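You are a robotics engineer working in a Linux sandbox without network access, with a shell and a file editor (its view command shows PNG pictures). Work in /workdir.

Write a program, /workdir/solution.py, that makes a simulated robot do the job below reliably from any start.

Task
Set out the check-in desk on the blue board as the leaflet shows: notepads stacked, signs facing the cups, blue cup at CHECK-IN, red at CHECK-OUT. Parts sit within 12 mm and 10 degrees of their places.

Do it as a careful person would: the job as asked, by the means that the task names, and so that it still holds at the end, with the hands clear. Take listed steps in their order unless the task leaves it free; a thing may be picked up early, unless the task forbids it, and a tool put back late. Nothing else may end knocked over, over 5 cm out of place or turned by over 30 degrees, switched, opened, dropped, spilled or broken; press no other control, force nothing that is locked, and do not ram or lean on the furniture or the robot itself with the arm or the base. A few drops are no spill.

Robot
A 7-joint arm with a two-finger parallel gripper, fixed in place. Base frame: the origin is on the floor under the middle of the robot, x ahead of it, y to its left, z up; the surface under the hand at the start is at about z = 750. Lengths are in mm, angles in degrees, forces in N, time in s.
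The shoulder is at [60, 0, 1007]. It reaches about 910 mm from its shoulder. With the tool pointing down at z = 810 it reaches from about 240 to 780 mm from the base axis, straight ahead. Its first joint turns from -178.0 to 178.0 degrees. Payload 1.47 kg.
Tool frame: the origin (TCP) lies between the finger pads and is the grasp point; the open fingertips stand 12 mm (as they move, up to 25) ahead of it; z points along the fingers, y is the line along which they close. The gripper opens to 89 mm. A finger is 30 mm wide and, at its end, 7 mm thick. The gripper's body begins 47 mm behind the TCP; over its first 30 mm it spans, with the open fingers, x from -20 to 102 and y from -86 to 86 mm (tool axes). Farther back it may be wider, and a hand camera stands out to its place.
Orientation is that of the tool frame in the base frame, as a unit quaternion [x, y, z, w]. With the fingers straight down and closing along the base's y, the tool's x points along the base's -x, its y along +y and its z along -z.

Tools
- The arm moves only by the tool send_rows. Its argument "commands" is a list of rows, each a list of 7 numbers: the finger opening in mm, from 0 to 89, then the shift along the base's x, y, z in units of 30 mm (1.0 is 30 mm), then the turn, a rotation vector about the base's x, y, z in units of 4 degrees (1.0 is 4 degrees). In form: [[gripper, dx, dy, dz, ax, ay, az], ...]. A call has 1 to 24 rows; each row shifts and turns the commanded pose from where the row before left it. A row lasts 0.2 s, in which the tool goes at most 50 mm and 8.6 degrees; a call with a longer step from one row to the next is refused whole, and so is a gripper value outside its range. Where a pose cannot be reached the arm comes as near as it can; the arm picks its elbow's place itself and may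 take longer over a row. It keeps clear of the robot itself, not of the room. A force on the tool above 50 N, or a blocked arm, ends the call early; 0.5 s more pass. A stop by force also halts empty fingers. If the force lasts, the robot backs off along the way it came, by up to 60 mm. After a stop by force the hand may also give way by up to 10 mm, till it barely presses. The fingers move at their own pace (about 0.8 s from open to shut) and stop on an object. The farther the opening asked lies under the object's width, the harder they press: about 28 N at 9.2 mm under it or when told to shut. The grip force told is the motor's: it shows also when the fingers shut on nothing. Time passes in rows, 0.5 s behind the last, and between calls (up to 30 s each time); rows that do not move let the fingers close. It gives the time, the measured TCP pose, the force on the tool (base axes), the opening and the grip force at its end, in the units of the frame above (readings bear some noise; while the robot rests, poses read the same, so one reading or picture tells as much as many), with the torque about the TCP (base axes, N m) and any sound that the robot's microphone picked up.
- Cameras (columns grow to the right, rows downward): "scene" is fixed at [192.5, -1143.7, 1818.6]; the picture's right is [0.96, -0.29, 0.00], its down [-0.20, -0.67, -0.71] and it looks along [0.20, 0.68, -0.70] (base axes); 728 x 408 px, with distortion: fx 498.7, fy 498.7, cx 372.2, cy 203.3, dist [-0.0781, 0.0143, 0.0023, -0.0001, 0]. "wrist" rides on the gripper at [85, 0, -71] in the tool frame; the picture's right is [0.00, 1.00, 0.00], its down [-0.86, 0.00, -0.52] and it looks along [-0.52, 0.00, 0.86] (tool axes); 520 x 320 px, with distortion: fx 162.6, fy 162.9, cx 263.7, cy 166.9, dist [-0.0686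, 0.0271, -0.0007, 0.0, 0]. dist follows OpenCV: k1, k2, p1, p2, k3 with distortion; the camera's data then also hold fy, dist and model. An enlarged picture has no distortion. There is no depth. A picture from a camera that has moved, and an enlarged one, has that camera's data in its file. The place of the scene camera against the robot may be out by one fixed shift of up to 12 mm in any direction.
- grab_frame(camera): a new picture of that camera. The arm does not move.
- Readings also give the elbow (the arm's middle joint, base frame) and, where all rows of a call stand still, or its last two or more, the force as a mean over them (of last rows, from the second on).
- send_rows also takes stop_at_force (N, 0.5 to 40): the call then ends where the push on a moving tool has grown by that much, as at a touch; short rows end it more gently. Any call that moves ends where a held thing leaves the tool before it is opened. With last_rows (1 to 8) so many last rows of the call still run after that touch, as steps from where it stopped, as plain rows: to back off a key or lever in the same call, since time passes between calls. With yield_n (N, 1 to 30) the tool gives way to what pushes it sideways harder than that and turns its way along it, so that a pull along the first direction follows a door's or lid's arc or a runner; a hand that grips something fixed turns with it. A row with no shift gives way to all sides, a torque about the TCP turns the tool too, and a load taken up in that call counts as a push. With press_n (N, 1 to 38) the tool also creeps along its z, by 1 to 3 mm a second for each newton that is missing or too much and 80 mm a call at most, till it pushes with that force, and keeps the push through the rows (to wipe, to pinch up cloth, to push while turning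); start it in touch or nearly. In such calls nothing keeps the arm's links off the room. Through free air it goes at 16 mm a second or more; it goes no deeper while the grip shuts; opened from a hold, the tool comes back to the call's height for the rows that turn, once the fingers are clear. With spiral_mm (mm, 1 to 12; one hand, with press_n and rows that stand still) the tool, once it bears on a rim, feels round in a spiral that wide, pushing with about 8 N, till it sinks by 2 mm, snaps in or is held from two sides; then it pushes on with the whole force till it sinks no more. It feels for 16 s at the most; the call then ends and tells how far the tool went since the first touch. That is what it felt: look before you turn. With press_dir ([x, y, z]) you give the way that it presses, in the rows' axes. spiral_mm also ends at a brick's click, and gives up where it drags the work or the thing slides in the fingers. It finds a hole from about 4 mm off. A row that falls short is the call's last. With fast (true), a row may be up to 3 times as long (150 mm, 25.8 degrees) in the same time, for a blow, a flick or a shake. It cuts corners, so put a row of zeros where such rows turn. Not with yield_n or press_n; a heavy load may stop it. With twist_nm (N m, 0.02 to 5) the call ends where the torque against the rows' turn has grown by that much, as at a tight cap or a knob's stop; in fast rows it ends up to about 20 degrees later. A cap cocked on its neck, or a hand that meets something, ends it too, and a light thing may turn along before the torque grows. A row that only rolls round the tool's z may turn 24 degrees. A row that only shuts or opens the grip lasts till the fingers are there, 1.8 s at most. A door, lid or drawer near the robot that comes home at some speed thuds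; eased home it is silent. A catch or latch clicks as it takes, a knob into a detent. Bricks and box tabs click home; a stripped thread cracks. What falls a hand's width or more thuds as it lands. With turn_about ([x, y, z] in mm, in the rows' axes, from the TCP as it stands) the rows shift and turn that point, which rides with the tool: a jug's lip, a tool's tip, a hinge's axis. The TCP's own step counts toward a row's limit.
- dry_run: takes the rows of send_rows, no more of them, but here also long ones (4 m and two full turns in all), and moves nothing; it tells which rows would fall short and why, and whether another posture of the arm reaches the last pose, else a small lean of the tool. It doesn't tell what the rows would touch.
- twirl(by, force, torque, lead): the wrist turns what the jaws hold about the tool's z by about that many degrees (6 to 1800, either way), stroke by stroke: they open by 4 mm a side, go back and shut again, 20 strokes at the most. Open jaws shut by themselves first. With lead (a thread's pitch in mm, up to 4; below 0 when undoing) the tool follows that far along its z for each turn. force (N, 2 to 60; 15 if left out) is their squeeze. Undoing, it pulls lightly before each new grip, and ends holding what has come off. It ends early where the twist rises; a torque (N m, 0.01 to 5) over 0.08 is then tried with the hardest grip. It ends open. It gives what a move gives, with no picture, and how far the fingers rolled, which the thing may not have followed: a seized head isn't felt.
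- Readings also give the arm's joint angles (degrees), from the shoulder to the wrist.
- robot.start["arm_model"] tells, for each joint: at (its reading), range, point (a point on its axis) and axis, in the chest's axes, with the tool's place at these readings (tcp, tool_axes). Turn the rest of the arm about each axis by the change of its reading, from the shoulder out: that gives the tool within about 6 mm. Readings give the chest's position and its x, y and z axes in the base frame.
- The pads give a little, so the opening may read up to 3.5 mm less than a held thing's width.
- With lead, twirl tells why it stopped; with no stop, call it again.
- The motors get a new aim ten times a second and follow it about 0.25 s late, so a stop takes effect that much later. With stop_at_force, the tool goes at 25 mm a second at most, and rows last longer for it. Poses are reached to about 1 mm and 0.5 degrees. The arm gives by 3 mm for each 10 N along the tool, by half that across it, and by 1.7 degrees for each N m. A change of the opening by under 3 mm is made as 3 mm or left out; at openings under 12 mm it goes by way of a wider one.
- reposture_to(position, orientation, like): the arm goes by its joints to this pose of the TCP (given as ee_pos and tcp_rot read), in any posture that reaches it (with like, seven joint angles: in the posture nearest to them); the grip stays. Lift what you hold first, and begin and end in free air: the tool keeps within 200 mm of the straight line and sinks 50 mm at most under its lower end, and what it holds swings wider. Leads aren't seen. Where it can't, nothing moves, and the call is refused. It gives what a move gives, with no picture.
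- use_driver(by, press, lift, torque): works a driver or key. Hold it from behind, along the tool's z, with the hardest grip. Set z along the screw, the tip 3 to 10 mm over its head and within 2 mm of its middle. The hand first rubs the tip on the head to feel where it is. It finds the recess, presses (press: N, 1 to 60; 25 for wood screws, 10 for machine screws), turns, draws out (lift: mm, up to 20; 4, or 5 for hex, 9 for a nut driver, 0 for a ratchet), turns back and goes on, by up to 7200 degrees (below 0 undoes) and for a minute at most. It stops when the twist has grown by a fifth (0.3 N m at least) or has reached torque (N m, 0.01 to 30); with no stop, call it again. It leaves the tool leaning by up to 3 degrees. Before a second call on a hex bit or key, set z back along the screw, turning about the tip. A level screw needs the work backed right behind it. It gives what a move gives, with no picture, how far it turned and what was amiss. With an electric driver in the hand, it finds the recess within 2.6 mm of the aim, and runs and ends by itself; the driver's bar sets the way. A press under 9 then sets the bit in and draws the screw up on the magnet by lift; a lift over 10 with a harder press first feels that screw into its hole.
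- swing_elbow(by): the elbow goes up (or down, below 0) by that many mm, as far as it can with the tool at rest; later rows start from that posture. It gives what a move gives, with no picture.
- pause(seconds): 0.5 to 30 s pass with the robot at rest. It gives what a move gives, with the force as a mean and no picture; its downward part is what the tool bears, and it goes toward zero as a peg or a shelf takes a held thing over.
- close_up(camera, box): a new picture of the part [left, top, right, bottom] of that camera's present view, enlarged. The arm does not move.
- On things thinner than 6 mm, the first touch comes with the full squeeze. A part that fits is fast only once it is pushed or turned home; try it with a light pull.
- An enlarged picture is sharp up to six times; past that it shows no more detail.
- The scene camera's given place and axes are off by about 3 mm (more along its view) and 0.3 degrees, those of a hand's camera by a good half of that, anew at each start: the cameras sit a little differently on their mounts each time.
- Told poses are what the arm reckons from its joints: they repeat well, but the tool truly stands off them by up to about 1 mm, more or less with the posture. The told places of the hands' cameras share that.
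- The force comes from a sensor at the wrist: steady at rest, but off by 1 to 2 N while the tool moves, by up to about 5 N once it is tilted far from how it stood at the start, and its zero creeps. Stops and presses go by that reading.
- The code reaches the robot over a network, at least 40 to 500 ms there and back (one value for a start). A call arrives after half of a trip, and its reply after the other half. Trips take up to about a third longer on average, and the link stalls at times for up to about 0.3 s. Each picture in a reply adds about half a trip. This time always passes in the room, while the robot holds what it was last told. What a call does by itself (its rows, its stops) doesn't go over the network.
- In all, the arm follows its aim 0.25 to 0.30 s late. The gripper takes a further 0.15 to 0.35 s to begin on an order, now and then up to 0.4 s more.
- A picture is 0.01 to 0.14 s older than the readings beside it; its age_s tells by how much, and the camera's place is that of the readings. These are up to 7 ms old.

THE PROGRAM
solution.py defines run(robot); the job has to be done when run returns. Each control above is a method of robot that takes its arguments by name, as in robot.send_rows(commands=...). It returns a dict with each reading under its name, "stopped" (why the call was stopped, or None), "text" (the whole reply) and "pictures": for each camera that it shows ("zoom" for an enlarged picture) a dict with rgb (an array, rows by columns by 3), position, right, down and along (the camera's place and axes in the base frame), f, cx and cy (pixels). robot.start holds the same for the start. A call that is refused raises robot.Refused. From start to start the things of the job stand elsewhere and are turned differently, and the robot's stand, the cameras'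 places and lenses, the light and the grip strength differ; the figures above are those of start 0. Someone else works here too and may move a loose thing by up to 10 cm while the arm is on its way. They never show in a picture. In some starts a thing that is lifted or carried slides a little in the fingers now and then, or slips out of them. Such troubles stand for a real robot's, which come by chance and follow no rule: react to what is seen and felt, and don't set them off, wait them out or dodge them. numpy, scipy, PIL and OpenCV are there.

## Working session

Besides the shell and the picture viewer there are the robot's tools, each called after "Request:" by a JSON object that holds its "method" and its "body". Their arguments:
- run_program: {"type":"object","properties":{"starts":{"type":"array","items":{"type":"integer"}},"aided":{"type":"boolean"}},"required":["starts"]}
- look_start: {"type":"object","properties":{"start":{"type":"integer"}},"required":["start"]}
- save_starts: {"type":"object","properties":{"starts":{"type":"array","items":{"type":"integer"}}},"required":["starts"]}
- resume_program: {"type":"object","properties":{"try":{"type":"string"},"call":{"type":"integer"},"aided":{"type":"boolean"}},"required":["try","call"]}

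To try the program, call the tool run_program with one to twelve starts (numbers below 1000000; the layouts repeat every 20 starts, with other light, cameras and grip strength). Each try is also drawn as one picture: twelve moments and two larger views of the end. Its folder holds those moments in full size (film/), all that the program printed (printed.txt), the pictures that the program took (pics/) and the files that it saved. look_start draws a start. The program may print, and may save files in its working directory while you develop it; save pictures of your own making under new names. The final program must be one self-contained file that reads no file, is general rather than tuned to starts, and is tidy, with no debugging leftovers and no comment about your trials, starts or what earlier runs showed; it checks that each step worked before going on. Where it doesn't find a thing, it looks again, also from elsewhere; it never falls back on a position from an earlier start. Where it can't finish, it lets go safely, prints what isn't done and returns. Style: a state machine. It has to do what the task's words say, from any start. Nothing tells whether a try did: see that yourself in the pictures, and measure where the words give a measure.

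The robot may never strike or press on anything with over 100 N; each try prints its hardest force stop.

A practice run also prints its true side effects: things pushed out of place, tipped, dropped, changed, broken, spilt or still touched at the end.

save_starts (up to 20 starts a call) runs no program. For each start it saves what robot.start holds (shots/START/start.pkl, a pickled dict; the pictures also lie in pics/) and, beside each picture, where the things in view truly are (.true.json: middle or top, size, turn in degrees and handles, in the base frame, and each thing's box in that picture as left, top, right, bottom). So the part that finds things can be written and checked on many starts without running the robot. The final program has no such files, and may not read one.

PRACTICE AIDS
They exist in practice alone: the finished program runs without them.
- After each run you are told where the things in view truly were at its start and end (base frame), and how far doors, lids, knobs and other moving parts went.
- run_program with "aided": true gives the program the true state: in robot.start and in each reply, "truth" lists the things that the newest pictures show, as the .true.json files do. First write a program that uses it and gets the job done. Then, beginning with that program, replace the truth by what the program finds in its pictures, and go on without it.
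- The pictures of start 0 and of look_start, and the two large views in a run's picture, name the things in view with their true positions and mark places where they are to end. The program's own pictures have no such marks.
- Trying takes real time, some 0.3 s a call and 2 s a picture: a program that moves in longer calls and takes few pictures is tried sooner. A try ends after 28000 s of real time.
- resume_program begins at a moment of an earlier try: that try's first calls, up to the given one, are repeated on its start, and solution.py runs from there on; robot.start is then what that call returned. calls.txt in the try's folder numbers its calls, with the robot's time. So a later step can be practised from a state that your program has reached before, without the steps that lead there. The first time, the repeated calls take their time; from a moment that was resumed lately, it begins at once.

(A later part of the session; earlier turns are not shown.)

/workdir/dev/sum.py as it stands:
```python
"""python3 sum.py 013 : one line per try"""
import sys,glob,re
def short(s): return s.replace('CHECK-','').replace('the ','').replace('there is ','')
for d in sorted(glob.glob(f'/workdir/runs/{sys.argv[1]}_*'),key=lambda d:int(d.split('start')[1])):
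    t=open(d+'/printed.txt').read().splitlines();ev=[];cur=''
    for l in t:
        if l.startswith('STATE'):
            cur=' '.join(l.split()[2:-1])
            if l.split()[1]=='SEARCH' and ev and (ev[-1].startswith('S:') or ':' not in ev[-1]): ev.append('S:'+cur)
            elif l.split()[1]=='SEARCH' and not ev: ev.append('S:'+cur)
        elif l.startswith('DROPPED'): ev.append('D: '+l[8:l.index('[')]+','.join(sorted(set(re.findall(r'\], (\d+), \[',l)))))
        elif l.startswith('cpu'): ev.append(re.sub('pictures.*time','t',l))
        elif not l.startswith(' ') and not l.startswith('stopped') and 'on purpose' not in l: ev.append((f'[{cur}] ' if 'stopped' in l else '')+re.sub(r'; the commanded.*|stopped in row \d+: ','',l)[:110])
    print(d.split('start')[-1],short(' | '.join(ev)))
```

Request:
{"method": "run_program", "body": {"starts": [140,141,142,143,144,145,146,147,148,149,150,151]}}

```text
start 140: the program ran to its end; ended at 618 s after 396 calls; force stops 0; side effects: none; picture: runs/029_start140/film.png
truly, at the start (base frame, mm): mesh pen pot middle [509.0, -446.0, 800.0], turned -98.0 degrees; whiteboard eraser middle [535.0, 257.0, 769.0], turned -1.0 degrees; yellow notepad middle [321.0, 317.0, 792.0], turned -95.0 degrees; yellow notepad middle [335.0, -530.0, 792.0], turned -93.0 degrees; hand gel middle [715.0, -262.0, 802.0], turned -98.0 degrees; check-in sign middle [737.0, -454.0, 770.0], turned -163.0 degrees; check-out sign middle [729.0, 240.0, 770.0], turned -4.0 degrees; cup holder middle [708.0, -15.0, 765.0], turned -86.0 degrees; blue paper cup middle [706.0, 123.0, 790.0], turned -89.0 degrees; cup holder middle [692.0, -160.0, 765.0], turned -92.0 degrees; red paper cup middle [706.0, 123.0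, 798.0], turned -89.0 degrees; left notepad cover middle [321.0, 316.0, 795.0], turned to -0.0 degrees (shut 0.0, open 182.0); notepad rest middle [321.0, 317.0, 770.0], turned -95.0 degrees; check-out sign face middle [728.0, 222.0, 793.0], turned to -0.9 degrees (shut -55.0, open 60.0); desk board middle [445.0, -100.0, 773.0], turned -90.0 degrees; sign rest middle [729.0, 240.0, 760.0], turned 175.0 degrees
truly, at the end (base frame, mm): mesh pen pot middle [560.0, 99.0, 806.0], turned -41.0 degrees; whiteboard eraser middle [561.0, -300.0, 775.0], turned 0.0 degrees; yellow notepad middle [543.0, -101.0, 788.0], turned -90.0 degrees; yellow notepad middle [543.0, -101.0, 782.0], turned -90.0 degrees; hand gel middle [303.0, -100.0, 808.0], turned -159.0 degrees; check-in sign middle [395.0, 53.0, 756.0], turned -91.0 degrees; check-out sign middle [394.0, -252.0, 756.0], turned -90.0 degrees; cup holder middle [305.0, 51.0, 771.0], turned -72.0 degrees; blue paper cup middle [305.0, 52.0, 800.0], turned -85.0 degrees; cup holder middle [305.0, -250.0, 771.0], turned -124.0 degrees; red paper cup middle [305.0, -249.0, 800.0], turned -143.0 degrees; check-in sign face middle [377.0, 53.0, 779.0], turned to -1.1 degrees (shut -55.0, open 60.0); notepad rest middle [321.0, 317.0, 770.0], turned -95.0 degrees; desk board middle [445.0, -100.0, 773.0], turned -90.0 degrees; left notepad cover middle [543.0, -101.0, 791.0], turned to -0.0 degrees (shut 0.0, open 182.0); right notepad cover middle [543.0, -102.0, 785.0], turned to -0.0 degrees (shut 0.0, open 182.0)
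truly, parts that move: left notepad cover turns from 0 (shut) to 182 (open) degrees: -0 at the start, -0 to -0 on the way, -0 at the end; check-out sign face turns from -55 (shut) to 60 (open) degrees: -0.9 at the start, -2.4 to 5 on the way, -1 at the end; right notepad cover turns from 0 (shut) to 182 (open) degrees: -0 at the start, -0 to -0 on the way, -0 at the end; check-in sign face turns from -55 (shut) to 60 (open) degrees: -0.9 at the start, -2 to 5.3 on the way, -1.1 at the end

start 141: the program ran to its end; ended at 769 s after 491 calls; force stops 0; side effects: none; picture: runs/029_start141/film.png
truly, at the start (base frame, mm): mesh pen pot middle [538.0, -431.0, 800.0], turned -98.0 degrees; whiteboard eraser middle [530.0, 308.0, 769.0], turned -10.0 degrees; yellow notepad middle [330.0, 396.0, 792.0], turned -87.0 degrees; yellow notepad middle [335.0, -475.0, 792.0], turned -108.0 degrees; hand gel middle [691.0, -204.0, 802.0], turned -81.0 degrees; check-in sign middle [724.0, -413.0, 770.0], turned 178.0 degrees; check-out sign middle [725.0, 311.0, 770.0], turned 6.0 degrees; cup holder middle [721.0, 45.0, 765.0], turned -74.0 degrees; blue paper cup middle [723.0, 180.0, 790.0], turned -71.0 degrees; cup holder middle [714.0, -126.0, 765.0], turned -87.0 degrees; red paper cup middle [723.0, 180.0, 798.0], turned -71.0 degrees; right notepad cover middle [335.0, -475.0, 795.0], turned to -0.0 degrees (shut 0.0, open 182.0); notepad rest middle [335.0, -475.0, 770.0], turned -108.0 degrees; desk board middle [445.0, -50.0, 773.0], turned -90.0 degrees; check-in sign face middle [724.0, -395.0, 793.0], turned to -0.9 degrees (shut -55.0, open 60.0); sign rest middle [724.0, -413.0, 760.0], turned -1.0 degrees
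truly, at the end (base frame, mm): mesh pen pot middle [560.0, 147.0, 806.0], turned -36.0 degrees; whiteboard eraser middle [562.0, -251.0, 775.0], turned 0.0 degrees; yellow notepad middle [543.0, -52.0, 788.0], turned -90.0 degrees; yellow notepad middle [543.0, -48.0, 782.0], turned -90.0 degrees; hand gel middle [305.0, -50.0, 808.0], turned -74.0 degrees; check-in sign middle [395.0, 98.0, 756.0], turned -90.0 degrees; check-out sign middle [397.0, -202.0, 756.0], turned -90.0 degrees; cup holder middle [306.0, 99.0, 771.0], turned -86.0 degrees; blue paper cup middle [307.0, 99.0, 800.0], turned -4.0 degrees; cup holder middle [305.0, -201.0, 771.0], turned -115.0 degrees; red paper cup middle [305.0, -200.0, 800.0], turned -67.0 degrees; check-in sign face middle [377.0, 98.0, 779.0], turned to -0.9 degrees (shut -55.0, open 60.0); desk board middle [445.0, -50.0, 773.0], turned -90.0 degrees; left notepad cover middle [543.0, -52.0, 791.0], turned to -0.0 degrees (shut 0.0, open 182.0); right notepad cover middle [543.0, -48.0, 785.0], turned to -0.0 degrees (shut 0.0, open 182.0); notepad rest middle [330.0, 396.0, 770.0], turned -87.0 degrees
truly, parts that move: right notepad cover turns from 0 (shut) to 182 (open) degrees: -0 at the start, -0 to -0 on the way, -0 at the end; check-in sign face turns from -55 (shut) to 60 (open) degrees: -0.9 at the start, -2.7 to 5.3 on the way, -0.9 at the end; left notepad cover turns from 0 (shut) to 182 (open) degrees: -0 at the start, -0 to -0 on the way, -0 at the end; check-out sign face turns from -55 (shut) to 60 (open) degrees: -0.9 at the start, -9.8 to 5 on the way, -1.1 at the end

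start 142: the program ran to its end; ended at 624 s after 397 calls; force stops 0; side effects: none; picture: runs/029_start142/film.png
truly, at the start (base frame, mm): mesh pen pot middle [521.0, -404.0, 800.0], turned -85.0 degrees; whiteboard eraser middle [536.0, 337.0, 769.0], turned 5.0 degrees; yellow notepad middle [330.0, 390.0, 792.0], turned -88.0 degrees; yellow notepad middle [328.0, -465.0, 792.0], turned -85.0 degrees; hand gel middle [705.0, -239.0, 802.0], turned -97.0 degrees; check-in sign middle [731.0, -405.0, 770.0], turned 162.0 degrees; check-out sign middle [745.0, 287.0, 770.0], turned 11.0 degrees; cup holder middle [702.0, 11.0, 765.0], turned -79.0 degrees; blue paper cup middle [715.0, 164.0, 790.0], turned -93.0 degrees; cup holder middle [715.0, -94.0, 765.0], turned -82.0 degrees; red paper cup middle [715.0, 164.0, 798.0], turned -93.0 degrees; left notepad cover middle [330.0, 389.0, 795.0], turned to -0.0 degrees (shut 0.0, open 182.0)
truly, at the end (base frame, mm): mesh pen pot middle [560.0, 149.0, 806.0], turned -27.0 degrees; whiteboard eraser middle [562.0, -250.0, 775.0], turned 0.0 degrees; yellow notepad middle [542.0, -48.0, 782.0], turned -90.0 degrees; yellow notepad middle [542.0, -49.0, 788.0], turned -90.0 degrees; hand gel middle [304.0, -50.0, 808.0], turned -148.0 degrees; check-in sign middle [396.0, 97.0, 756.0], turned -89.0 degrees; check-out sign middle [396.0, -200.0, 756.0], turned -90.0 degrees; cup holder middle [305.0, 100.0, 771.0], turned -58.0 degrees; blue paper cup middle [305.0, 100.0, 800.0], turned -26.0 degrees; cup holder middle [306.0, -201.0, 771.0], turned -114.0 degrees; red paper cup middle [307.0, -200.0, 800.0], turned -87.0 degrees; check-in sign face middle [378.0, 97.0, 779.0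], turned to -1.1 degrees (shut -55.0, open 60.0); desk board middle [445.0, -50.0, 773.0], turned -90.0 degrees; right notepad cover middle [542.0, -50.0, 791.0], turned to -0.0 degrees (shut 0.0, open 182.0); left notepad cover middle [542.0, -48.0, 785.0], turned to -0.0 degrees (shut 0.0, open 182.0); notepad rest middle [330.0, 390.0, 770.0], turned -88.0 degrees
truly, parts that move: left notepad cover turns from 0 (shut) to 182 (open) degrees: -0 at the start, -0 to -0 on the way, -0 at the end; right notepad cover turns from 0 (shut) to 182 (open) degrees: -0 at the start, -0 to -0 on the way, -0 at the end; check-in sign face turns from -55 (shut) to 60 (open) degrees: -0.9 at the start, -18.8 to 5.2 on the way, -1.1 at the end; check-out sign face turns from -55 (shut) to 60 (open) degrees: -0.9 at the start, -2.9 to 5 on the way, -1.1 at the end

start 143: the program ran to its end; ended at 630 s after 434 calls; force stops 0; side effects: none; picture: runs/029_start143/film.png
truly, at the start (base frame, mm): mesh pen pot middle [509.0, -385.0, 800.0], turned -88.0 degrees; whiteboard eraser middle [521.0, 324.0, 769.0], turned -7.0 degrees; yellow notepad middle [336.0, 363.0, 792.0], turned -85.0 degrees; yellow notepad middle [324.0, -467.0, 792.0], turned -97.0 degrees; hand gel middle [727.0, -230.0, 802.0], turned -75.0 degrees; check-in sign middle [696.0, -404.0, 770.0], turned 162.0 degrees; check-out sign middle [733.0, 300.0, 770.0], turned -5.0 degrees; cup holder middle [699.0, 29.0, 765.0], turned -83.0 degrees; blue paper cup middle [712.0, 171.0, 790.0], turned -68.0 degrees; cup holder middle [710.0, -125.0, 765.0], turned -103.0 degrees; red paper cup middle [712.0, 171.0, 798.0], turned -68.0 degrees; desk board middle [445.0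, -50.0, 773.0], turned -90.0 degrees; left notepad cover middle [336.0, 363.0, 795.0], turned to -0.0 degrees (shut 0.0, open 182.0)
truly, at the end (base frame, mm): mesh pen pot middle [560.0, 150.0, 806.0], turned -29.0 degrees; whiteboard eraser middle [561.0, -250.0, 775.0], turned 0.0 degrees; yellow notepad middle [542.0, -49.0, 788.0], turned -90.0 degrees; yellow notepad middle [542.0, -54.0, 782.0], turned -90.0 degrees; hand gel middle [305.0, -49.0, 808.0], turned -7.0 degrees; check-in sign middle [395.0, 104.0, 756.0], turned -90.0 degrees; check-out sign middle [395.0, -199.0, 756.0], turned -90.0 degrees; cup holder middle [305.0, -200.0, 771.0], turned -124.0 degrees; blue paper cup middle [305.0, 100.0, 800.0], turned -56.0 degrees; cup holder middle [305.0, 100.0, 771.0], turned -70.0 degrees; red paper cup middle [305.0, -201.0, 800.0], turned -118.0 degrees; check-in sign face middle [377.0, 104.0, 779.0], turned to -1.0 degrees (shut -55.0, open 60.0); desk board middle [445.0, -50.0, 773.0], turned -90.0 degrees; notepad rest middle [336.0, 363.0, 770.0], turned -85.0 degrees; left notepad cover middle [542.0, -50.0, 791.0], turned to -0.0 degrees (shut 0.0, open 182.0); check-out sign face middle [377.0, -199.0, 779.0], turned to -1.0 degrees (shut -55.0, open 60.0)
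truly, parts that move: left notepad cover turns from 0 (shut) to 182 (open) degrees: -0 at the start, -0 to -0 on the way, -0 at the end; right notepad cover turns from 0 (shut) to 182 (open) degrees: -0 at the start, -0 to -0 on the way, -0 at the end; check-in sign face turns from -55 (shut) to 60 (open) degrees: -0.9 at the start, -2.7 to 5.2 on the way, -1 at the end; check-out sign face turns from -55 (shut) to 60 (open) degrees: -0.9 at the start, -2.8 to 5.1 on the way, -1 at the end

start 144: the program ran to its end; ended at 712 s after 432 calls; force stops 0; side effects: none; picture: runs/029_start144/film.png
truly, at the start (base frame, mm): mesh pen pot middle [500.0, -442.0, 800.0], turned -91.0 degrees; whiteboard eraser middle [533.0, 281.0, 769.0], turned -9.0 degrees; yellow notepad middle [321.0, 322.0, 792.0], turned -80.0 degrees; yellow notepad middle [334.0, -516.0, 792.0], turned -85.0 degrees; hand gel middle [710.0, -273.0, 802.0], turned -77.0 degrees; check-out sign middle [743.0, 235.0, 770.0], turned -2.0 degrees; cup holder middle [715.0, -4.0, 765.0], turned -126.0 degrees; blue paper cup middle [719.0, 101.0, 790.0], turned -81.0 degrees; cup holder middle [743.0, -175.0, 765.0], turned -99.0 degrees; red paper cup middle [719.0, 101.0, 798.0], turned -81.0 degrees; right notepad cover middle [334.0, -517.0, 795.0], turned to -0.0 degrees (shut 0.0, open 182.0); notepad rest middle [334.0, -516.0, 770.0], turned -85.0 degrees; desk board middle [445.0, -100.0, 773.0], turned -90.0 degrees
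truly, at the end (base frame, mm): mesh pen pot middle [559.0, 101.0, 806.0], turned -36.0 degrees; whiteboard eraser middle [562.0, -300.0, 775.0], turned 0.0 degrees; yellow notepad middle [543.0, -98.0, 788.0], turned -90.0 degrees; yellow notepad middle [543.0, -103.0, 782.0], turned -90.0 degrees; hand gel middle [305.0, -100.0, 808.0], turned -136.0 degrees; check-in sign middle [397.0, 51.0, 756.0], turned -89.0 degrees; check-out sign middle [395.0, -250.0, 756.0], turned -90.0 degrees; cup holder middle [306.0, 50.0, 771.0], turned -114.0 degrees; blue paper cup middle [305.0, 49.0, 800.0], turned -79.0 degrees; cup holder middle [306.0, -250.0, 771.0], turned -130.0 degrees; red paper cup middle [306.0, -251.0, 800.0], turned -138.0 degrees; check-in sign face middle [379.0, 51.0, 779.0], turned to -0.8 degrees (shut -55.0, open 60.0); notepad rest middle [321.0, 322.0, 770.0], turned -80.0 degrees; desk board middle [445.0, -100.0, 773.0], turned -90.0 degrees; left notepad cover middle [543.0, -99.0, 791.0], turned to -0.0 degrees (shut 0.0, open 182.0); check-out sign face middle [377.0, -250.0, 779.0], turned to -1.1 degrees (shut -55.0, open 60.0)
truly, parts that move: right notepad cover turns from 0 (shut) to 182 (open) degrees: -0 at the start, -0 to -0 on the way, -0 at the end; left notepad cover turns from 0 (shut) to 182 (open) degrees: -0 at the start, -0 to -0 on the way, -0 at the end; check-out sign face turns from -55 (shut) to 60 (open) degrees: -0.9 at the start, -2.6 to 5.1 on the way, -1.1 at the end; check-in sign face turns from -55 (shut) to 60 (open) degrees: -0.9 at the start, -2.4 to 5.2 on the way, -0.8 at the end

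start 145: the program ran to its end; ended at 640 s after 398 calls; force stops 0; side effects: none; picture: runs/029_start145/film.png
truly, at the start (base frame, mm): mesh pen pot middle [528.0, -432.0, 800.0], turned -90.0 degrees; whiteboard eraser middle [517.0, 266.0, 769.0], turned 28.0 degrees; yellow notepad middle [336.0, 346.0, 792.0], turned -92.0 degrees; yellow notepad middle [343.0, -504.0, 792.0], turned -96.0 degrees; hand gel middle [714.0, -275.0, 802.0], turned -108.0 degrees; check-in sign middle [710.0, -453.0, 770.0], turned 161.0 degrees; check-out sign middle [742.0, 240.0, 770.0], turned -5.0 degrees; cup holder middle [703.0, -52.0, 765.0], turned -83.0 degrees; blue paper cup middle [737.0, 113.0, 790.0], turned -78.0 degrees; cup holder middle [734.0, -156.0, 765.0], turned -69.0 degrees; red paper cup middle [737.0, 113.0, 798.0], turned -78.0 degrees; left notepad cover middle [336.0, 345.0, 795.0], turned to -0.0 degrees (shut 0.0, open 182.0); notepad rest middle [336.0, 346.0, 770.0], turned -92.0 degrees; check-out sign face middle [741.0, 222.0, 793.0], turned to -0.9 degrees (shut -55.0, open 60.0); sign rest middle [742.0, 240.0, 760.0], turned 174.0 degrees
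truly, at the end (base frame, mm): mesh pen pot middle [559.0, 102.0, 806.0], turned -38.0 degrees; whiteboard eraser middle [560.0, -299.0, 775.0], turned 0.0 degrees; yellow notepad middle [542.0, -100.0, 788.0], turned -90.0 degrees; yellow notepad middle [542.0, -102.0, 782.0], turned -90.0 degrees; hand gel middle [306.0, -99.0, 808.0], turned -138.0 degrees; check-in sign middle [396.0, 51.0, 756.0], turned -90.0 degrees; check-out sign middle [394.0, -250.0, 756.0], turned -91.0 degrees; cup holder middle [305.0, 50.0, 771.0], turned -66.0 degrees; blue paper cup middle [305.0, 49.0, 800.0], turned -134.0 degrees; cup holder middle [306.0, -250.0, 771.0], turned -102.0 degrees; red paper cup middle [305.0, -249.0, 800.0], turned 171.0 degrees; check-in sign face middle [378.0, 51.0, 779.0], turned to -1.1 degrees (shut -55.0, open 60.0); notepad rest middle [336.0, 346.0, 770.0], turned -92.0 degrees; desk board middle [445.0, -100.0, 773.0], turned -90.0 degrees; left notepad cover middle [542.0, -101.0, 791.0], turned to -0.0 degrees (shut 0.0, open 182.0); right notepad cover middle [542.0, -103.0, 785.0], turned to -0.0 degrees (shut 0.0, open 182.0)
truly, parts that move: left notepad cover turns from 0 (shut) to 182 (open) degrees: -0 at the start, -0 to -0 on the way, -0 at the end; check-out sign face turns from -55 (shut) to 60 (open) degrees: -0.9 at the start, -2.7 to 5 on the way, -1.2 at the end; right notepad cover turns from 0 (shut) to 182 (open) degrees: -0 at the start, -0 to -0 on the way, -0 at the end; check-in sign face turns from -55 (shut) to 60 (open) degrees: -0.9 at the start, -2.3 to 5.1 on the way, -1.1 at the end

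start 146: the program ran to its end; ended at 1294 s after 844 calls; force stops 0; side effects: none; picture: runs/029_start146/film.png
truly, at the start (base frame, mm): mesh pen pot middle [536.0, -436.0, 800.0], turned -93.0 degrees; whiteboard eraser middle [516.0, 251.0, 769.0], turned 26.0 degrees; yellow notepad middle [325.0, 293.0, 792.0], turned -90.0 degrees; yellow notepad middle [326.0, -509.0, 792.0], turned -80.0 degrees; hand gel middle [703.0, -292.0, 802.0], turned -95.0 degrees; check-in sign middle [732.0, -449.0, 770.0], turned 172.0 degrees; check-out sign middle [727.0, 244.0, 770.0], turned 1.0 degrees; cup holder middle [715.0, -7.0, 765.0], turned -55.0 degrees; blue paper cup middle [705.0, 112.0, 790.0], turned -90.0 degrees; cup holder middle [731.0, -145.0, 765.0], turned -88.0 degrees; red paper cup middle [705.0, 112.0, 798.0], turned -90.0 degrees; right notepad cover middle [327.0, -509.0, 795.0], turned to -0.0 degrees (shut 0.0, open 182.0); desk board middle [445.0, -100.0, 773.0], turned -90.0 degrees
truly, at the end (base frame, mm): mesh pen pot middle [559.0, 101.0, 806.0], turned -43.0 degrees; whiteboard eraser middle [560.0, -301.0, 775.0], turned 0.0 degrees; yellow notepad middle [325.0, 293.0, 792.0], turned -90.0 degrees; yellow notepad middle [491.0, -125.0, 782.0], turned -77.0 degrees; hand gel middle [304.0, -100.0, 808.0], turned -153.0 degrees; check-in sign middle [732.0, -449.0, 770.0], turned 172.0 degrees; check-out sign middle [408.0, -248.0, 775.0], turned -79.0 degrees; cup holder middle [305.0, 50.0, 771.0], turned -43.0 degrees; blue paper cup middle [304.0, 50.0, 800.0], turned -87.0 degrees; cup holder middle [305.0, -250.0, 771.0], turned -122.0 degrees; red paper cup middle [305.0, -251.0, 800.0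], turned -142.0 degrees; left notepad cover middle [325.0, 292.0, 795.0], turned to -0.0 degrees (shut 0.0, open 182.0); desk board middle [445.0, -100.0, 773.0], turned -90.0 degrees; right notepad cover middle [491.0, -126.0, 785.0], turned to -0.0 degrees (shut 0.0, open 182.0); check-out sign face middle [379.0, -254.0, 784.0], turned to 0.9 degrees (shut -55.0, open 60.0)
truly, parts that move: right notepad cover turns from 0 (shut) to 182 (open) degrees: -0 at the start, -0 to -0 on the way, -0 at the end; left notepad cover turns from 0 (shut) to 182 (open) degrees: -0 at the start, -0 to -0 on the way, -0 at the end; check-out sign face turns from -55 (shut) to 60 (open) degrees: -0.9 at the start, -38 to 6.2 on the way, 0.9 at the end; check-in sign face turns from -55 (shut) to 60 (open) degrees: -0.9 at the start, -0.9 to -0.9 on the way, -0.9 at the end

start 147: the program ran to its end; ended at 673 s after 444 calls; force stops 0; side effects: none; picture: runs/029_start147/film.png
truly, at the start (base frame, mm): mesh pen pot middle [525.0, -460.0, 800.0], turned -90.0 degrees; whiteboard eraser middle [522.0, 280.0, 769.0], turned -9.0 degrees; yellow notepad middle [338.0, 297.0, 792.0], turned -90.0 degrees; yellow notepad middle [337.0, -525.0, 792.0], turned -113.0 degrees; hand gel middle [740.0, -256.0, 802.0], turned -109.0 degrees; check-in sign middle [703.0, -451.0, 770.0], turned -169.0 degrees; check-out sign middle [731.0, 262.0, 770.0], turned 5.0 degrees; cup holder middle [737.0, -34.0, 765.0], turned -89.0 degrees; blue paper cup middle [727.0, 90.0, 790.0], turned -88.0 degrees; cup holder middle [716.0, -154.0, 765.0], turned -92.0 degrees; red paper cup middle [727.0, 90.0, 798.0], turned -88.0 degrees; desk board middle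 [445.0, -100.0, 773.0], turned -90.0 degrees; right notepad cover middle [336.0, -526.0, 795.0], turned to -0.0 degrees (shut 0.0, open 182.0); check-in sign face middle [700.0, -434.0, 793.0], turned to -0.9 degrees (shut -55.0, open 60.0); sign rest middle [703.0, -451.0, 760.0], turned 11.0 degrees
truly, at the end (base frame, mm): mesh pen pot middle [560.0, 101.0, 806.0], turned -34.0 degrees; whiteboard eraser middle [560.0, -300.0, 775.0], turned 0.0 degrees; yellow notepad middle [542.0, -98.0, 788.0], turned -90.0 degrees; yellow notepad middle [542.0, -100.0, 782.0], turned -90.0 degrees; hand gel middle [305.0, -99.0, 808.0], turned -170.0 degrees; check-in sign middle [395.0, 49.0, 756.0], turned -90.0 degrees; check-out sign middle [395.0, -250.0, 756.0], turned -90.0 degrees; cup holder middle [305.0, 51.0, 771.0], turned -75.0 degrees; blue paper cup middle [304.0, 50.0, 800.0], turned -142.0 degrees; cup holder middle [304.0, -250.0, 771.0], turned -125.0 degrees; red paper cup middle [304.0, -250.0, 800.0], turned 161.0 degrees; check-in sign face middle [377.0, 49.0, 779.0], turned to -1.1 degrees (shut -55.0, open 60.0); notepad rest middle [338.0, 297.0, 770.0], turned -90.0 degrees; desk board middle [445.0, -100.0, 773.0], turned -90.0 degrees; left notepad cover middle [542.0, -99.0, 791.0], turned to -0.0 degrees (shut 0.0, open 182.0); check-out sign face middle [377.0, -250.0, 779.0], turned to -1.2 degrees (shut -55.0, open 60.0)
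truly, parts that move: right notepad cover turns from 0 (shut) to 182 (open) degrees: -0 at the start, -0 to -0 on the way, -0 at the end; check-in sign face turns from -55 (shut) to 60 (open) degrees: -0.9 at the start, -2.9 to 5.3 on the way, -1.1 at the end; left notepad cover turns from 0 (shut) to 182 (open) degrees: -0 at the start, -0 to -0 on the way, -0 at the end; check-out sign face turns from -55 (shut) to 60 (open) degrees: -0.9 at the start, -2 to 5 on the way, -1.2 at the end

start 148: the program ran to its end; ended at 775 s after 469 calls; force stops 0; side effects: none; picture: runs/029_start148/film.png
truly, at the start (base frame, mm): mesh pen pot middle [523.0, -462.0, 800.0], turned -85.0 degrees; whiteboard eraser middle [514.0, 264.0, 769.0], turned 21.0 degrees; yellow notepad middle [329.0, 347.0, 792.0], turned -93.0 degrees; yellow notepad middle [348.0, -519.0, 792.0], turned -82.0 degrees; hand gel middle [742.0, -259.0, 802.0], turned -85.0 degrees; check-in sign middle [697.0, -458.0, 770.0], turned -168.0 degrees; check-out sign middle [737.0, 235.0, 770.0], turned 9.0 degrees; cup holder middle [731.0, -58.0, 765.0], turned -91.0 degrees; blue paper cup middle [724.0, 75.0, 790.0], turned -95.0 degrees; cup holder middle [722.0, -179.0, 765.0], turned -107.0 degrees; red paper cup middle [724.0, 75.0, 798.0], turned -95.0 degrees; desk board middle [445.0, -100.0, 773.0], turned -90.0 degrees
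truly, at the end (base frame, mm): mesh pen pot middle [559.0, 98.0, 806.0], turned -16.0 degrees; whiteboard eraser middle [561.0, -300.0, 775.0], turned 0.0 degrees; yellow notepad middle [542.0, -102.0, 788.0], turned -90.0 degrees; yellow notepad middle [542.0, -101.0, 782.0], turned -90.0 degrees; hand gel middle [305.0, -101.0, 808.0], turned -26.0 degrees; check-in sign middle [393.0, 50.0, 756.0], turned -90.0 degrees; check-out sign middle [396.0, -250.0, 756.0], turned -90.0 degrees; cup holder middle [305.0, 49.0, 771.0], turned -75.0 degrees; blue paper cup middle [304.0, 49.0, 800.0], turned -91.0 degrees; cup holder middle [306.0, -250.0, 771.0], turned -108.0 degrees; red paper cup middle [305.0, -251.0, 800.0], turned -149.0 degrees; check-in sign face middle [375.0, 50.0, 780.0], turned to -0.4 degrees (shut -55.0, open 60.0); notepad rest middle [329.0, 347.0, 770.0], turned -93.0 degrees; desk board middle [445.0, -100.0, 773.0], turned -90.0 degrees; left notepad cover middle [542.0, -103.0, 791.0], turned to -0.0 degrees (shut 0.0, open 182.0); check-out sign face middle [378.0, -250.0, 779.0], turned to -1.1 degrees (shut -55.0, open 60.0)
truly, parts that move: left notepad cover turns from 0 (shut) to 182 (open) degrees: -0 at the start, -0 to -0 on the way, -0 at the end; right notepad cover turns from 0 (shut) to 182 (open) degrees: -0 at the start, -0 to -0 on the way, -0 at the end; check-out sign face turns from -55 (shut) to 60 (open) degrees: -0.9 at the start, -2.4 to 5 on the way, -1.1 at the end; check-in sign face turns from -55 (shut) to 60 (open) degrees: -0.9 at the start, -1.9 to 6.1 on the way, -0.4 at the end

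start 149: the program ran to its end; ended at 767 s after 402 calls; force stops 0; side effects: none; picture: runs/029_start149/film.png
truly, at the start (base frame, mm): mesh pen pot middle [535.0, -443.0, 800.0], turned -91.0 degrees; whiteboard eraser middle [531.0, 278.0, 769.0], turned -6.0 degrees; yellow notepad middle [335.0, 323.0, 792.0], turned -82.0 degrees; yellow notepad middle [324.0, -528.0, 792.0], turned -81.0 degrees; hand gel middle [700.0, -295.0, 802.0], turned -107.0 degrees; check-in sign middle [712.0, -463.0, 770.0], turned 161.0 degrees; check-out sign middle [738.0, 223.0, 770.0], turned 1.0 degrees; cup holder middle [713.0, -19.0, 765.0], turned -73.0 degrees; blue paper cup middle [714.0, 111.0, 790.0], turned -96.0 degrees; cup holder middle [717.0, -170.0, 765.0], turned -87.0 degrees; red paper cup middle [714.0, 111.0, 798.0], turned -96.0 degrees; right notepad cover middle [324.0, -529.0, 795.0], turned to -0.0 degrees (shut 0.0, open 182.0); notepad rest middle [324.0, -528.0, 770.0], turned -81.0 degrees; desk board middle [445.0, -100.0, 773.0], turned -90.0 degrees; check-in sign face middle [718.0, -446.0, 793.0], turned to -0.9 degrees (shut -55.0, open 60.0); sign rest middle [712.0, -463.0, 760.0], turned -19.0 degrees
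truly, at the end (base frame, mm): mesh pen pot middle [559.0, 97.0, 806.0], turned -35.0 degrees; whiteboard eraser middle [560.0, -301.0, 775.0], turned 0.0 degrees; yellow notepad middle [543.0, -97.0, 788.0], turned -90.0 degrees; yellow notepad middle [543.0, -100.0, 782.0], turned -90.0 degrees; hand gel middle [304.0, -99.0, 808.0], turned -163.0 degrees; check-in sign middle [395.0, 50.0, 756.0], turned -91.0 degrees; check-out sign middle [395.0, -250.0, 756.0], turned -90.0 degrees; cup holder middle [305.0, 50.0, 771.0], turned -61.0 degrees; blue paper cup middle [306.0, 50.0, 800.0], turned -93.0 degrees; cup holder middle [304.0, -251.0, 771.0], turned -118.0 degrees; red paper cup middle [304.0, -251.0, 800.0], turned -145.0 degrees; check-in sign face middle [376.0, 51.0, 780.0], turned to -0.5 degrees (shut -55.0, open 60.0); notepad rest middle [335.0, 323.0, 770.0], turned -82.0 degrees; desk board middle [445.0, -100.0, 773.0], turned -90.0 degrees; left notepad cover middle [543.0, -98.0, 791.0], turned to -0.0 degrees (shut 0.0, open 182.0); check-out sign face middle [377.0, -250.0, 779.0], turned to -1.0 degrees (shut -55.0, open 60.0)
truly, parts that move: right notepad cover turns from 0 (shut) to 182 (open) degrees: -0 at the start, -0 to -0 on the way, -0 at the end; check-in sign face turns from -55 (shut) to 60 (open) degrees: -0.9 at the start, -2.1 to 5.9 on the way, -0.5 at the end; left notepad cover turns from 0 (shut) to 182 (open) degrees: -0 at the start, -0 to -0 on the way, -0 at the end; check-out sign face turns from -55 (shut) to 60 (open) degrees: -0.9 at the start, -2.4 to 5.1 on the way, -1 at the end

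start 150: the program ran to its end; ended at 698 s after 398 calls; force stops 0; side effects: none; picture: runs/029_start150/film.png
truly, at the start (base frame, mm): mesh pen pot middle [520.0, -445.0, 800.0], turned -91.0 degrees; whiteboard eraser middle [525.0, 262.0, 769.0], turned -1.0 degrees; yellow notepad middle [327.0, 338.0, 792.0], turned -89.0 degrees; yellow notepad middle [366.0, -539.0, 792.0], turned -93.0 degrees; hand gel middle [731.0, -261.0, 802.0], turned -84.0 degrees; check-in sign middle [695.0, -456.0, 770.0], turned 159.0 degrees; check-out sign middle [720.0, 231.0, 770.0], turned 1.0 degrees; cup holder middle [723.0, -60.0, 765.0], turned -112.0 degrees; blue paper cup middle [725.0, 73.0, 790.0], turned -115.0 degrees; cup holder middle [743.0, -165.0, 765.0], turned -89.0 degrees; red paper cup middle [725.0, 73.0, 798.0], turned -115.0 degrees; desk board middle [445.0, -100.0, 773.0], turned -90.0 degrees; check-out sign face middle [720.0, 213.0, 793.0], turned to -0.9 degrees (shut -55.0, open 60.0); sign rest middle [720.0, 231.0, 760.0], turned 180.0 degrees; desk leaflet middle [893.0, -81.0, 883.0], turned -89.0 degrees; left notepad cover middle [327.0, 337.0, 795.0], turned to -0.0 degrees (shut 0.0, open 182.0)
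truly, at the end (base frame, mm): mesh pen pot middle [557.0, 102.0, 806.0], turned -36.0 degrees; whiteboard eraser middle [560.0, -300.0, 775.0], turned 0.0 degrees; yellow notepad middle [542.0, -101.0, 782.0], turned -90.0 degrees; yellow notepad middle [542.0, -100.0, 788.0], turned -90.0 degrees; hand gel middle [304.0, -100.0, 808.0], turned -25.0 degrees; check-in sign middle [395.0, 51.0, 756.0], turned -90.0 degrees; check-out sign middle [394.0, -250.0, 756.0], turned -90.0 degrees; cup holder middle [306.0, 51.0, 771.0], turned -95.0 degrees; blue paper cup middle [306.0, 52.0, 800.0], turned -110.0 degrees; cup holder middle [305.0, -250.0, 771.0], turned -91.0 degrees; red paper cup middle [306.0, -251.0, 800.0], turned -169.0 degrees; check-in sign face middle [376.0, 51.0, 779.0], turned to -1.0 degrees (shut -55.0, open 60.0); notepad rest middle [327.0, 338.0, 770.0], turned -89.0 degrees; desk board middle [445.0, -100.0, 773.0], turned -90.0 degrees; right notepad cover middle [542.0, -101.0, 791.0], turned to -0.0 degrees (shut 0.0, open 182.0); left notepad cover middle [542.0, -102.0, 785.0], turned to -0.0 degrees (shut 0.0, open 182.0)
truly, parts that move: check-out sign face turns from -55 (shut) to 60 (open) degrees: -0.9 at the start, -9.5 to 5.1 on the way, -1.1 at the end; left notepad cover turns from 0 (shut) to 182 (open) degrees: -0 at the start, -0 to -0 on the way, -0 at the end; right notepad cover turns from 0 (shut) to 182 (open) degrees: -0 at the start, -0 to -0 on the way, -0 at the end; check-in sign face turns from -55 (shut) to 60 (open) degrees: -0.9 at the start, -2.3 to 5.2 on the way, -1 at the end

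start 151: the program ran to its end; ended at 694 s after 446 calls; force stops 0; side effects: none; picture: runs/029_start151/film.png
truly, at the start (base frame, mm): mesh pen pot middle [511.0, -355.0, 800.0], turned -95.0 degrees; whiteboard eraser middle [530.0, 370.0, 769.0], turned 0.0 degrees; yellow notepad middle [350.0, 400.0, 792.0], turned -88.0 degrees; yellow notepad middle [320.0, -447.0, 792.0], turned -96.0 degrees; hand gel middle [704.0, -185.0, 802.0], turned -98.0 degrees; check-in sign middle [725.0, -341.0, 770.0], turned 178.0 degrees; check-out sign middle [721.0, 354.0, 770.0], turned -3.0 degrees; cup holder middle [701.0, 56.0, 765.0], turned -99.0 degrees; blue paper cup middle [716.0, 210.0, 790.0], turned -107.0 degrees; cup holder middle [721.0, -60.0, 765.0], turned -101.0 degrees; red paper cup middle [716.0, 210.0, 798.0], turned -107.0 degrees; desk board middle [445.0, 0.0, 773.0], turned -90.0 degrees; right notepad cover middle [320.0, -448.0, 795.0], turned to -0.0 degrees (shut 0.0, open 182.0); check-in sign face middle [726.0, -323.0, 793.0], turned to -0.9 degrees (shut -55.0, open 60.0)
truly, at the end (base frame, mm): mesh pen pot middle [560.0, 198.0, 806.0], turned -34.0 degrees; whiteboard eraser middle [560.0, -199.0, 775.0], turned 0.0 degrees; yellow notepad middle [543.0, 1.0, 788.0], turned -90.0 degrees; yellow notepad middle [543.0, 1.0, 782.0], turned -90.0 degrees; hand gel middle [303.0, 0.0, 808.0], turned -82.0 degrees; check-in sign middle [396.0, 147.0, 756.0], turned -89.0 degrees; check-out sign middle [395.0, -149.0, 756.0], turned -91.0 degrees; cup holder middle [304.0, -150.0, 771.0], turned -135.0 degrees; blue paper cup middle [304.0, 150.0, 800.0], turned -34.0 degrees; cup holder middle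 [304.0, 151.0, 771.0], turned -124.0 degrees; red paper cup middle [305.0, -150.0, 800.0], turned -91.0 degrees; check-in sign face middle [378.0, 147.0, 779.0], turned to -0.8 degrees (shut -55.0, open 60.0); desk board middle [445.0, 0.0, 773.0], turned -90.0 degrees; left notepad cover middle [543.0, 0.0, 791.0], turned to -0.0 degrees (shut 0.0, open 182.0); check-out sign face middle [377.0, -149.0, 779.0], turned to -1.2 degrees (shut -55.0, open 60.0); notepad rest middle [350.0, 400.0, 770.0], turned -88.0 degrees
truly, parts that move: right notepad cover turns from 0 (shut) to 182 (open) degrees: -0 at the start, -0 to -0 on the way, -0 at the end; check-in sign face turns from -55 (shut) to 60 (open) degrees: -0.9 at the start, -2.2 to 5.3 on the way, -0.8 at the end; left notepad cover turns from 0 (shut) to 182 (open) degrees: -0 at the start, -0 to -0 on the way, -0 at the end; check-out sign face turns from -55 (shut) to 60 (open) degrees: -0.9 at the start, -2.1 to 5.3 on the way, -1.2 at the end
```

```bash
cd /workdir; python3 dev/sum.py 029; grep -v '^  at\|^  repo' runs/029_start146/printed.txt | cut -c1-230 | head -150
```

```text
140 The desk is set out. | cpu 62 t 617.0 MB 355
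141 [pen pot] carry: held thing left tool | The desk is set out. | cpu 75 t 767.8 MB 356
142 The desk is set out. | cpu 68 t 623.2 MB 357
143 [red cup] carry: held thing left tool | The desk is set out. | cpu 66 t 629.1 MB 358
144 [eraser] take: force on tool changed by as much as was asked | The desk is set out. | cpu 63 t 710.3 MB 356
145 The desk is set out. | cpu 67 t 639.1 MB 356
146 [lower notepad] carry: held thing left tool | approach: no way to take lower notepad | approach: no way to take lower notepad | approach: no way to take lower notepad | Not in place: lower notepad, upper notepad, IN sign, OUT sign. | cpu 209 t 1293.1 MB 360
147 [blue cup] carry: held thing left tool | The desk is set out. | cpu 68 t 671.9 MB 359
148 [pen pot] take: force on tool changed by as much as was asked | [hand gel] carry: held thing left tool | The desk is set out. | cpu 71 t 773.1 MB 355
149 The desk is set out. | cpu 62 t 763.8 MB 355
150 The desk is set out. | cpu 64 t 696.0 MB 361
151 [eraser] carry: held thing left tool | The desk is set out. | cpu 65 t 693.4 MB 357
STATE SURVEY None 0.0
  calibrated [444.3 -99.5 756. ] 0.0 [ 1.3   1.01  0.64  0.15 -0.01  0.04] [ 3.05 -0.18  3.11  0.01  0.11  0.12] 0.84
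  found? pen pot 1 None
  found? eraser 1 None
  found? lower notepad 1 None
  found? upper notepad 1 None
  found? CHECK-IN sign 1 None
  found? CHECK-OUT sign 1 None
  found? CHECK-IN holder 1 None
  found? CHECK-OUT holder 1 None
  found? blue cup 1 None
  found? red cup 1 None
  found? hand gel 1 None
  found? pen pot 3 (([ 535.6, -435. ,  750.1]), (0.0), (0.61), 1.0, (5.9), 0, False) 
  found? eraser 3 (([514.7, 251.2, 750. ]), (26.1), (0.5), 0.96, (6.6), 0, False) 
  found? lower notepad 3 (([ 326. , -508.6,  789.4]), (10.5), (0.74), 0.97, (5.0), 0, False) 
  found? upper notepad 3 (([323.4, 293.9, 790.1]), (-0.4), (0.67), 0.96, (4.0), 0, False) 
  found? CHECK-IN sign 3 (([ 731.9, -448.1,  769.5]), (-97.6), (0.63), 0.87, (4.0), 0, False) 
  found? CHECK-OUT sign 3 (([726.1, 244.4, 770.1]), (91.0), (0.59), 0.87, (5.6), 0, False) 
  found? CHECK-IN holder 3 (([714.3,  -6.2, 749.9]), (0.0), (0.64), 0.96, (7.4), 0, False) 
  found? CHECK-OUT holder 3 (([ 730.6, -144.6,  750. ]), (-0.0), (0.64), 0.94, (8.0), 0, False) 
  found? blue cup 3 (([704.4, 113. , 750.7]), (-0.0), (0.65), 0.91, (5.2), 0, True) 
  found? hand gel 3 (([ 702.5, -291.8,  749.4]), (0.0), (0.69), 0.92, (6.2), 0, True) 
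STATE CHOOSE None 43.1
STATE APPROACH pen pot 43.1
  plan 158 790 (0.1, 0.0, 26, [-0.03, -0.05, -1.0], [22.0, 38.0, 94.0], [-37.0, 35.0, -1.0, 76.0, -3.0, 68.0, -6.0], [559.0, 100.0, 756.0])
  grip 26 -> 26.4 0.1 F [0.9 0.2 1.3] [-0.08, 0.18, 0.03] [366.3, 256.1, 1059.3]
  confirm pen pot [ 535.8 -434.4  750.2] 0.63 1.0 1.74 [0.5 0.1] APPROACH 
STATE TAKE pen pot 71.1
  confirm pen pot [ 536.5 -434.3  750.2] 0.61 1.0 1.17 [0.7 0.1] TAKE 
  grip 0 -> 6.1 27.7 F [ 0.   0.4 -0.4] [-0.02, -0.01, 0.0] [558.0, -396.2, 844.4]
STATE CARRY pen pot 83.0
STATE SET_DOWN pen pot 94.0
stopped: stopped in row 6: the force on the tool changed by as much as was asked; the commanded pose now lies on the row's line, as far along as the tool got [542.0, 141.2, 851.8] [-0.6  0.8  0.2]
  grip 26 -> 26.1 0.0 F [-0.4  0.8 -0.1] [-0.13, -0.07, 0.0] [542.0, 141.2, 851.8]
STATE VERIFY pen pot 101.9
  confirm pen pot [557.8 102.3 756.1] 0.57 1.0 1.27 [2.3 0.1] VERIFY 
STATE CHOOSE pen pot 101.9
STATE APPROACH eraser 101.9
  plan 84 81 (0.5, 0.0, 72, [0.0, -0.0, -1.0], [0.0, 0.0, 34.0], [30.0, 17.0, -1.0, 115.0, 0.0, 48.0, 3.0], [559.0, -300.0, 756.0])
  grip 72 -> 72.5 0.1 F [-0.3  0.  -0.2] [0.0, -0.06, 0.0] [541.6, 139.5, 924.3]
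  confirm eraser [515.  251.7 750.1] 0.68 0.98 1.36 [0.5 0.2] APPROACH 
STATE TAKE eraser 109.2
  confirm eraser [514.4 251.6 750.1] 0.63 0.87 1.16 [0.6 0. ] TAKE 
  grip 40 -> 51.9 27.8 F [-0.5  0.1  0.1] [-0.02, -0.06, 0.0] [514.7, 251.5, 783.2]
STATE CARRY eraser 120.9
STATE SET_DOWN eraser 133.7
stopped: stopped in row 7: the force on the tool changed by as much as was asked; the commanded pose now lies on the row's line, as far along as the tool got [559.3, -300.3, 789.3] [-0.2  0.4 -0.1]
  grip 72 -> 72.5 0.0 F [-0.3  0.6  0.2] [-0.09, -0.06, 0.0] [559.3, -300.3, 789.3]
STATE VERIFY eraser 141.9
  confirm eraser [ 559.6 -300.3  756.3] 0.66 0.98 1.82 [0.9 0.5] VERIFY 
STATE CHOOSE eraser 141.9
STATE APPROACH lower notepad 141.9
  plan 56 56 (4.9, 1.1, 33, [0.97, 0.26, -0.0], [-81.0, 2.0, 3.0], [-97.0, 54.0, 0.0, 75.0, 50.0, 98.0, -43.0], [541.0, -100.0, 780.0])
  grip 33 -> 33.1 0.1 F [-0.6  0.2  0.1] [-0.04, -0.09, -0.01] [559.6, -298.7, 859.5]
  confirm lower notepad [ 326.5 -509.2  790.1] 0.81 0.98 1.77 [1.1 0.2] APPROACH 
STATE TAKE lower notepad 153.1
  confirm lower notepad [ 326.2 -509.4  790.1] 0.83 0.98 1.42 [0.3 0.2] TAKE 
  grip 0 -> 6.1 27.7 F [1.7 0.4 0.9] [-0.12, 0.07, 0.06] [250.5, -521.2, 822.0]
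STATE CARRY lower notepad 167.0
stopped: stopped in row 11: the held thing left the tool; the commanded pose is now the measured one [381.4, -118.5, 841.8] [1.8 0.3 0.6]
carry: stopped in row 11: the held thing left the tool; the commanded pose is now the measured one
STATE RECOVER lower notepad 184.9
  grip 33 -> 32.8 0.1 F [1.4 0.5 0.7] [-0.04, 0.14, 0.0] [381.3, -118.6, 841.8]
STATE CHOOSE lower notepad 191.5
STATE SEARCH lower notepad 191.5
  found? lower notepad 1 (([ 447. , -125.3,  755.7]), (-0.0), (0.19), 0.64, (5.0), 0, True) 
  found? lower notepad 3 (([ 489.9, -129.9,  782.2]), (6.2), (0.62), 0.94, (4.8), 0, True) 
STATE CHOOSE lower notepad 222.8
STATE APPROACH lower notepad 222.8
  plan 0 0 None
approach: there is no way to take the lower notepad
STATE RECOVER lower notepad 222.8
STATE CHOOSE lower notepad 222.8
STATE SEARCH lower notepad 222.8
  found? lower notepad 1 (([ 490.3, -129.9,  781. ]), (6.3), (0.72), 0.94, (5.0), 0, True) 
STATE CHOOSE lower notepad 251.3
STATE APPROACH lower notepad 251.3
  plan 0 0 None
approach: there is no way to take the lower notepad
STATE RECOVER lower notepad 251.3
STATE CHOOSE lower notepad 251.3
STATE SEARCH lower notepad 251.3
  found? lower notepad 1 (([ 490.4, -130. ,  780.7]), (6.4), (0.72), 0.95, (5.0), 0, True) 
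STATE CHOOSE lower notepad 278.4
STATE APPROACH lower notepad 278.4
  plan 0 0 None
approach: there is no way to take the lower notepad
STATE RECOVER lower notepad 278.4
STATE CHOOSE lower notepad 278.4
STATE SEARCH lower notepad 278.4
  found? lower notepad 1 (([ 490.4, -130. ,  780.7]), (6.3), (0.71), 0.95, (5.0), 0, True) 
STATE CHOOSE lower notepad 304.7
STATE APPROACH CHECK-OUT sign 304.7
  plan 96 29 (10.5, 7.3, (51.207933301801404), [-0.48, -0.5, -0.72], [-1.0, -42.0, 48.0], [28.0, 47.0, -5.0, 70.0, -32.0, 45.0, 40.0], [394.0, -250.0, 756.0])
  grip 51.207933301801404 -> 50.8 0.1 F [-0.4  0.   0.2] [0.0, -0.06, -0.01] [456.5, -119.5, 1019.8]
  confirm CHECK-OUT sign [726.2 245.8 770.1] 0.55 0.91 0.76 [1.5 0. ] APPROACH 
STATE TAKE CHECK-OUT sign 312.3
  confirm CHECK-OUT sign [725.8 245.5 770.1] 0.57 0.9 0.52 [0.4 0.2] TAKE 
  grip 0 -> 0.9 22.9 F [0.2 0.5 2.9] [-0.12, -0.03, -0.05] [768.8, 229.6, 827.1]
STATE CARRY CHECK-OUT sign 324.2
STATE SET_DOWN CHECK-OUT sign 337.4
stopped: stopped in row 9: the force on the tool changed by as much as was asked; the commanded pose now lies on the row's line, as far along as the tool got [395.1, -291.8, 808.4] [-1.9  0.5 -2.5]
  grip 20 -> 20.0 0.0 F [-1.8  0.5 -2.5] [-0.24, -0.01, 0.17] [395.1, -292.0, 808.5]
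STATE VERIFY CHECK-OUT sign 347.1
  confirm CHECK-OUT sign [ 384.  -247.5  756. ] 0.23 0.64 0.45 [10.5  7. ] VERIFY 
STATE CHOOSE CHECK-OUT sign 347.1
STATE SEARCH CHECK-OUT sign 347.1
  found? lower notepad 1 (([ 490.4, -130.3,  780.6]), (6.4), (0.68), 0.92, (3.7), 0, True) 
  found? CHECK-OUT sign 1 (([ 384.1, -261.6,  756. ]), (5.1), (0.13), 0.48, (4.7), 0, True) 
  fallen CHECK-OUT sign [((0.36), 0.84, 47), ((0.3), 0.88, 48), ((0.31), 0.67, 66), ((0.22), 0.84, 38), ((0.21), 0.93, 58), ((0.22), 0.83, 38), ((0.17), 0.93, 59), ((0.18), 0.86, 62)]
  fallen CHECK-OUT sign [((0.5), 0.9, 37), ((0.5), 0.9, 37), ((0.45), 0.91, 48)]
  fallen CHECK-OUT sign [((0.5), 0.9, 37), ((0.5), 0.9, 37), ((0.46), 0.91, 48)]
  fallen CHECK-OUT sign [((0.5), 0.9, 37)]
  found? CHECK-OUT sign 3 (([ 397.2, -250.4,  774.7]), (17.4), (0.45), 0.9, (5.0), 37, True) 
STATE CHOOSE CHECK-OUT sign 374.5
STATE APPROACH CHECK-OUT sign 374.5
  plan 168 82 (3.2, 1.2, (22.0), [-0.56, -0.0, -0.83], [-0.0, -25.0, 49.0], [-43.0, -3.0, -0.0, 136.0, 4.0, 45.0, 27.0], [394.0, -250.0, 756.0])
  grip 22.0 -> 22.9 0.1 F [-0.4  0.4  0.1] [-0.07, -0.05, 0.0] [366.0, -228.5, 1020.1]
  confirm CHECK-OUT sign [ 397.8 -249.9  775.3] 0.67 0.99 1.63 [1.  0.8] APPROACH 
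STATE TAKE CHECK-OUT sign 392.3
  confirm CHECK-OUT sign [ 397.7 -249.6  774.7] 0.68 0.99 1.26 [0.7 0.5] TAKE 
  grip 0 -> 0.9 23.2 F [-0.3  0.3  0. ] [-0.04, -0.04, -0.01] [376.6, -283.4, 813.0]
STATE CARRY CHECK-OUT sign 403.7
STATE SET_DOWN CHECK-OUT sign 410.2
  grip 20 -> 20.0 0.1 F [-0.9 -0.1 -0.6] [0.02, -0.01, -0.01] [397.0, -274.4, 803.9]
STATE VERIFY CHECK-OUT sign 420.0
  confirm CHECK-OUT sign [ 391.6 -254.8  756. ] 0.21 0.47 1.53 [5.9 0.3] VERIFY 
STATE CHOOSE CHECK-OUT sign 420.0
STATE SEARCH CHECK-OUT sign 420.0
  found? lower notepad 1 (([ 490.6, -128.6,  780.4]), (9.0), (0.64), 0.92, (3.7), 0, True) 
  found? CHECK-OUT sign 1 (([ 388.3, -252.2,  756.1]), (0.1), (0.17), 0.37, (4.6), 0, True) 
  fallen CHECK-OUT sign [((0.48), 0.89, 45), ((0.31), 0.82, 53), ((0.3), 0.77, 54), ((0.29), 0.71, 46), ((0.27), 0.74, 39), ((0.19), 0.86, 46), ((0.18), 0.92, 72), ((0.18), 0.85, 70)]
  fallen CHECK-OUT sign [((0.46), 0.88, 44), ((0.45), 0.87, 41), ((0.44), 0.88, 45)]
  fallen CHECK-OUT sign [((0.45), 0.88, 44), ((0.45), 0.87, 41), ((0.45), 0.87, 41)]
  fallen CHECK-OUT sign [((0.45), 0.87, 41)]
  found? CHECK-OUT sign 3 (([ 408.6, -249.8,  777.9]), (18.9), (0.41), 0.87, (5.0), 41, True) 
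STATE CHOOSE CHECK-OUT sign 447.9
STATE APPROACH CHECK-OUT sign 447.9
  plan 154 102 (2.9, 1.2, (22.0), [-0.56, -0.0, -0.83], [-0.0, -25.0, 49.0], [-44.0, -3.0, -0.0, 136.0, 9.0, 44.0, 21.0], [394.0, -250.0, 756.0])
  grip 22.0 -> 22.9 0.1 F [-0.1  0.3 -0.1] [-0.04, -0.02, 0.0] [366.4, -228.9, 1019.7]
  confirm CHECK-OUT sign [ 408.8 -249.7  778.3] 0.61 0.99 1.62 [0.5 1.4] APPROACH 
STATE TAKE CHECK-OUT sign 465.4
  confirm CHECK-OUT sign [ 408.9 -249.3  777.8] 0.63 0.98 1.27 [0.7 0.6] TAKE 
  grip 0 -> 0.9 23.2 F [-0.1  0.5  0.5] [-0.07, -0.01, -0.01] [385.8, -284.6, 814.5]
STATE CARRY CHECK-OUT sign 476.9
STATE SET_DOWN CHECK-OUT sign 483.7
  grip 20 -> 20.0 0.0 F [-0.6 -0.4 -0.8] [0.02, 0.07, -0.02] [396.5, -274.7, 804.2]
STATE VERIFY CHECK-OUT sign 493.7
  confirm CHECK-OUT sign [ 391.7 -244.9  756. ] 0.23 0.45 1.51 [5.3 0.2] VERIFY 
```

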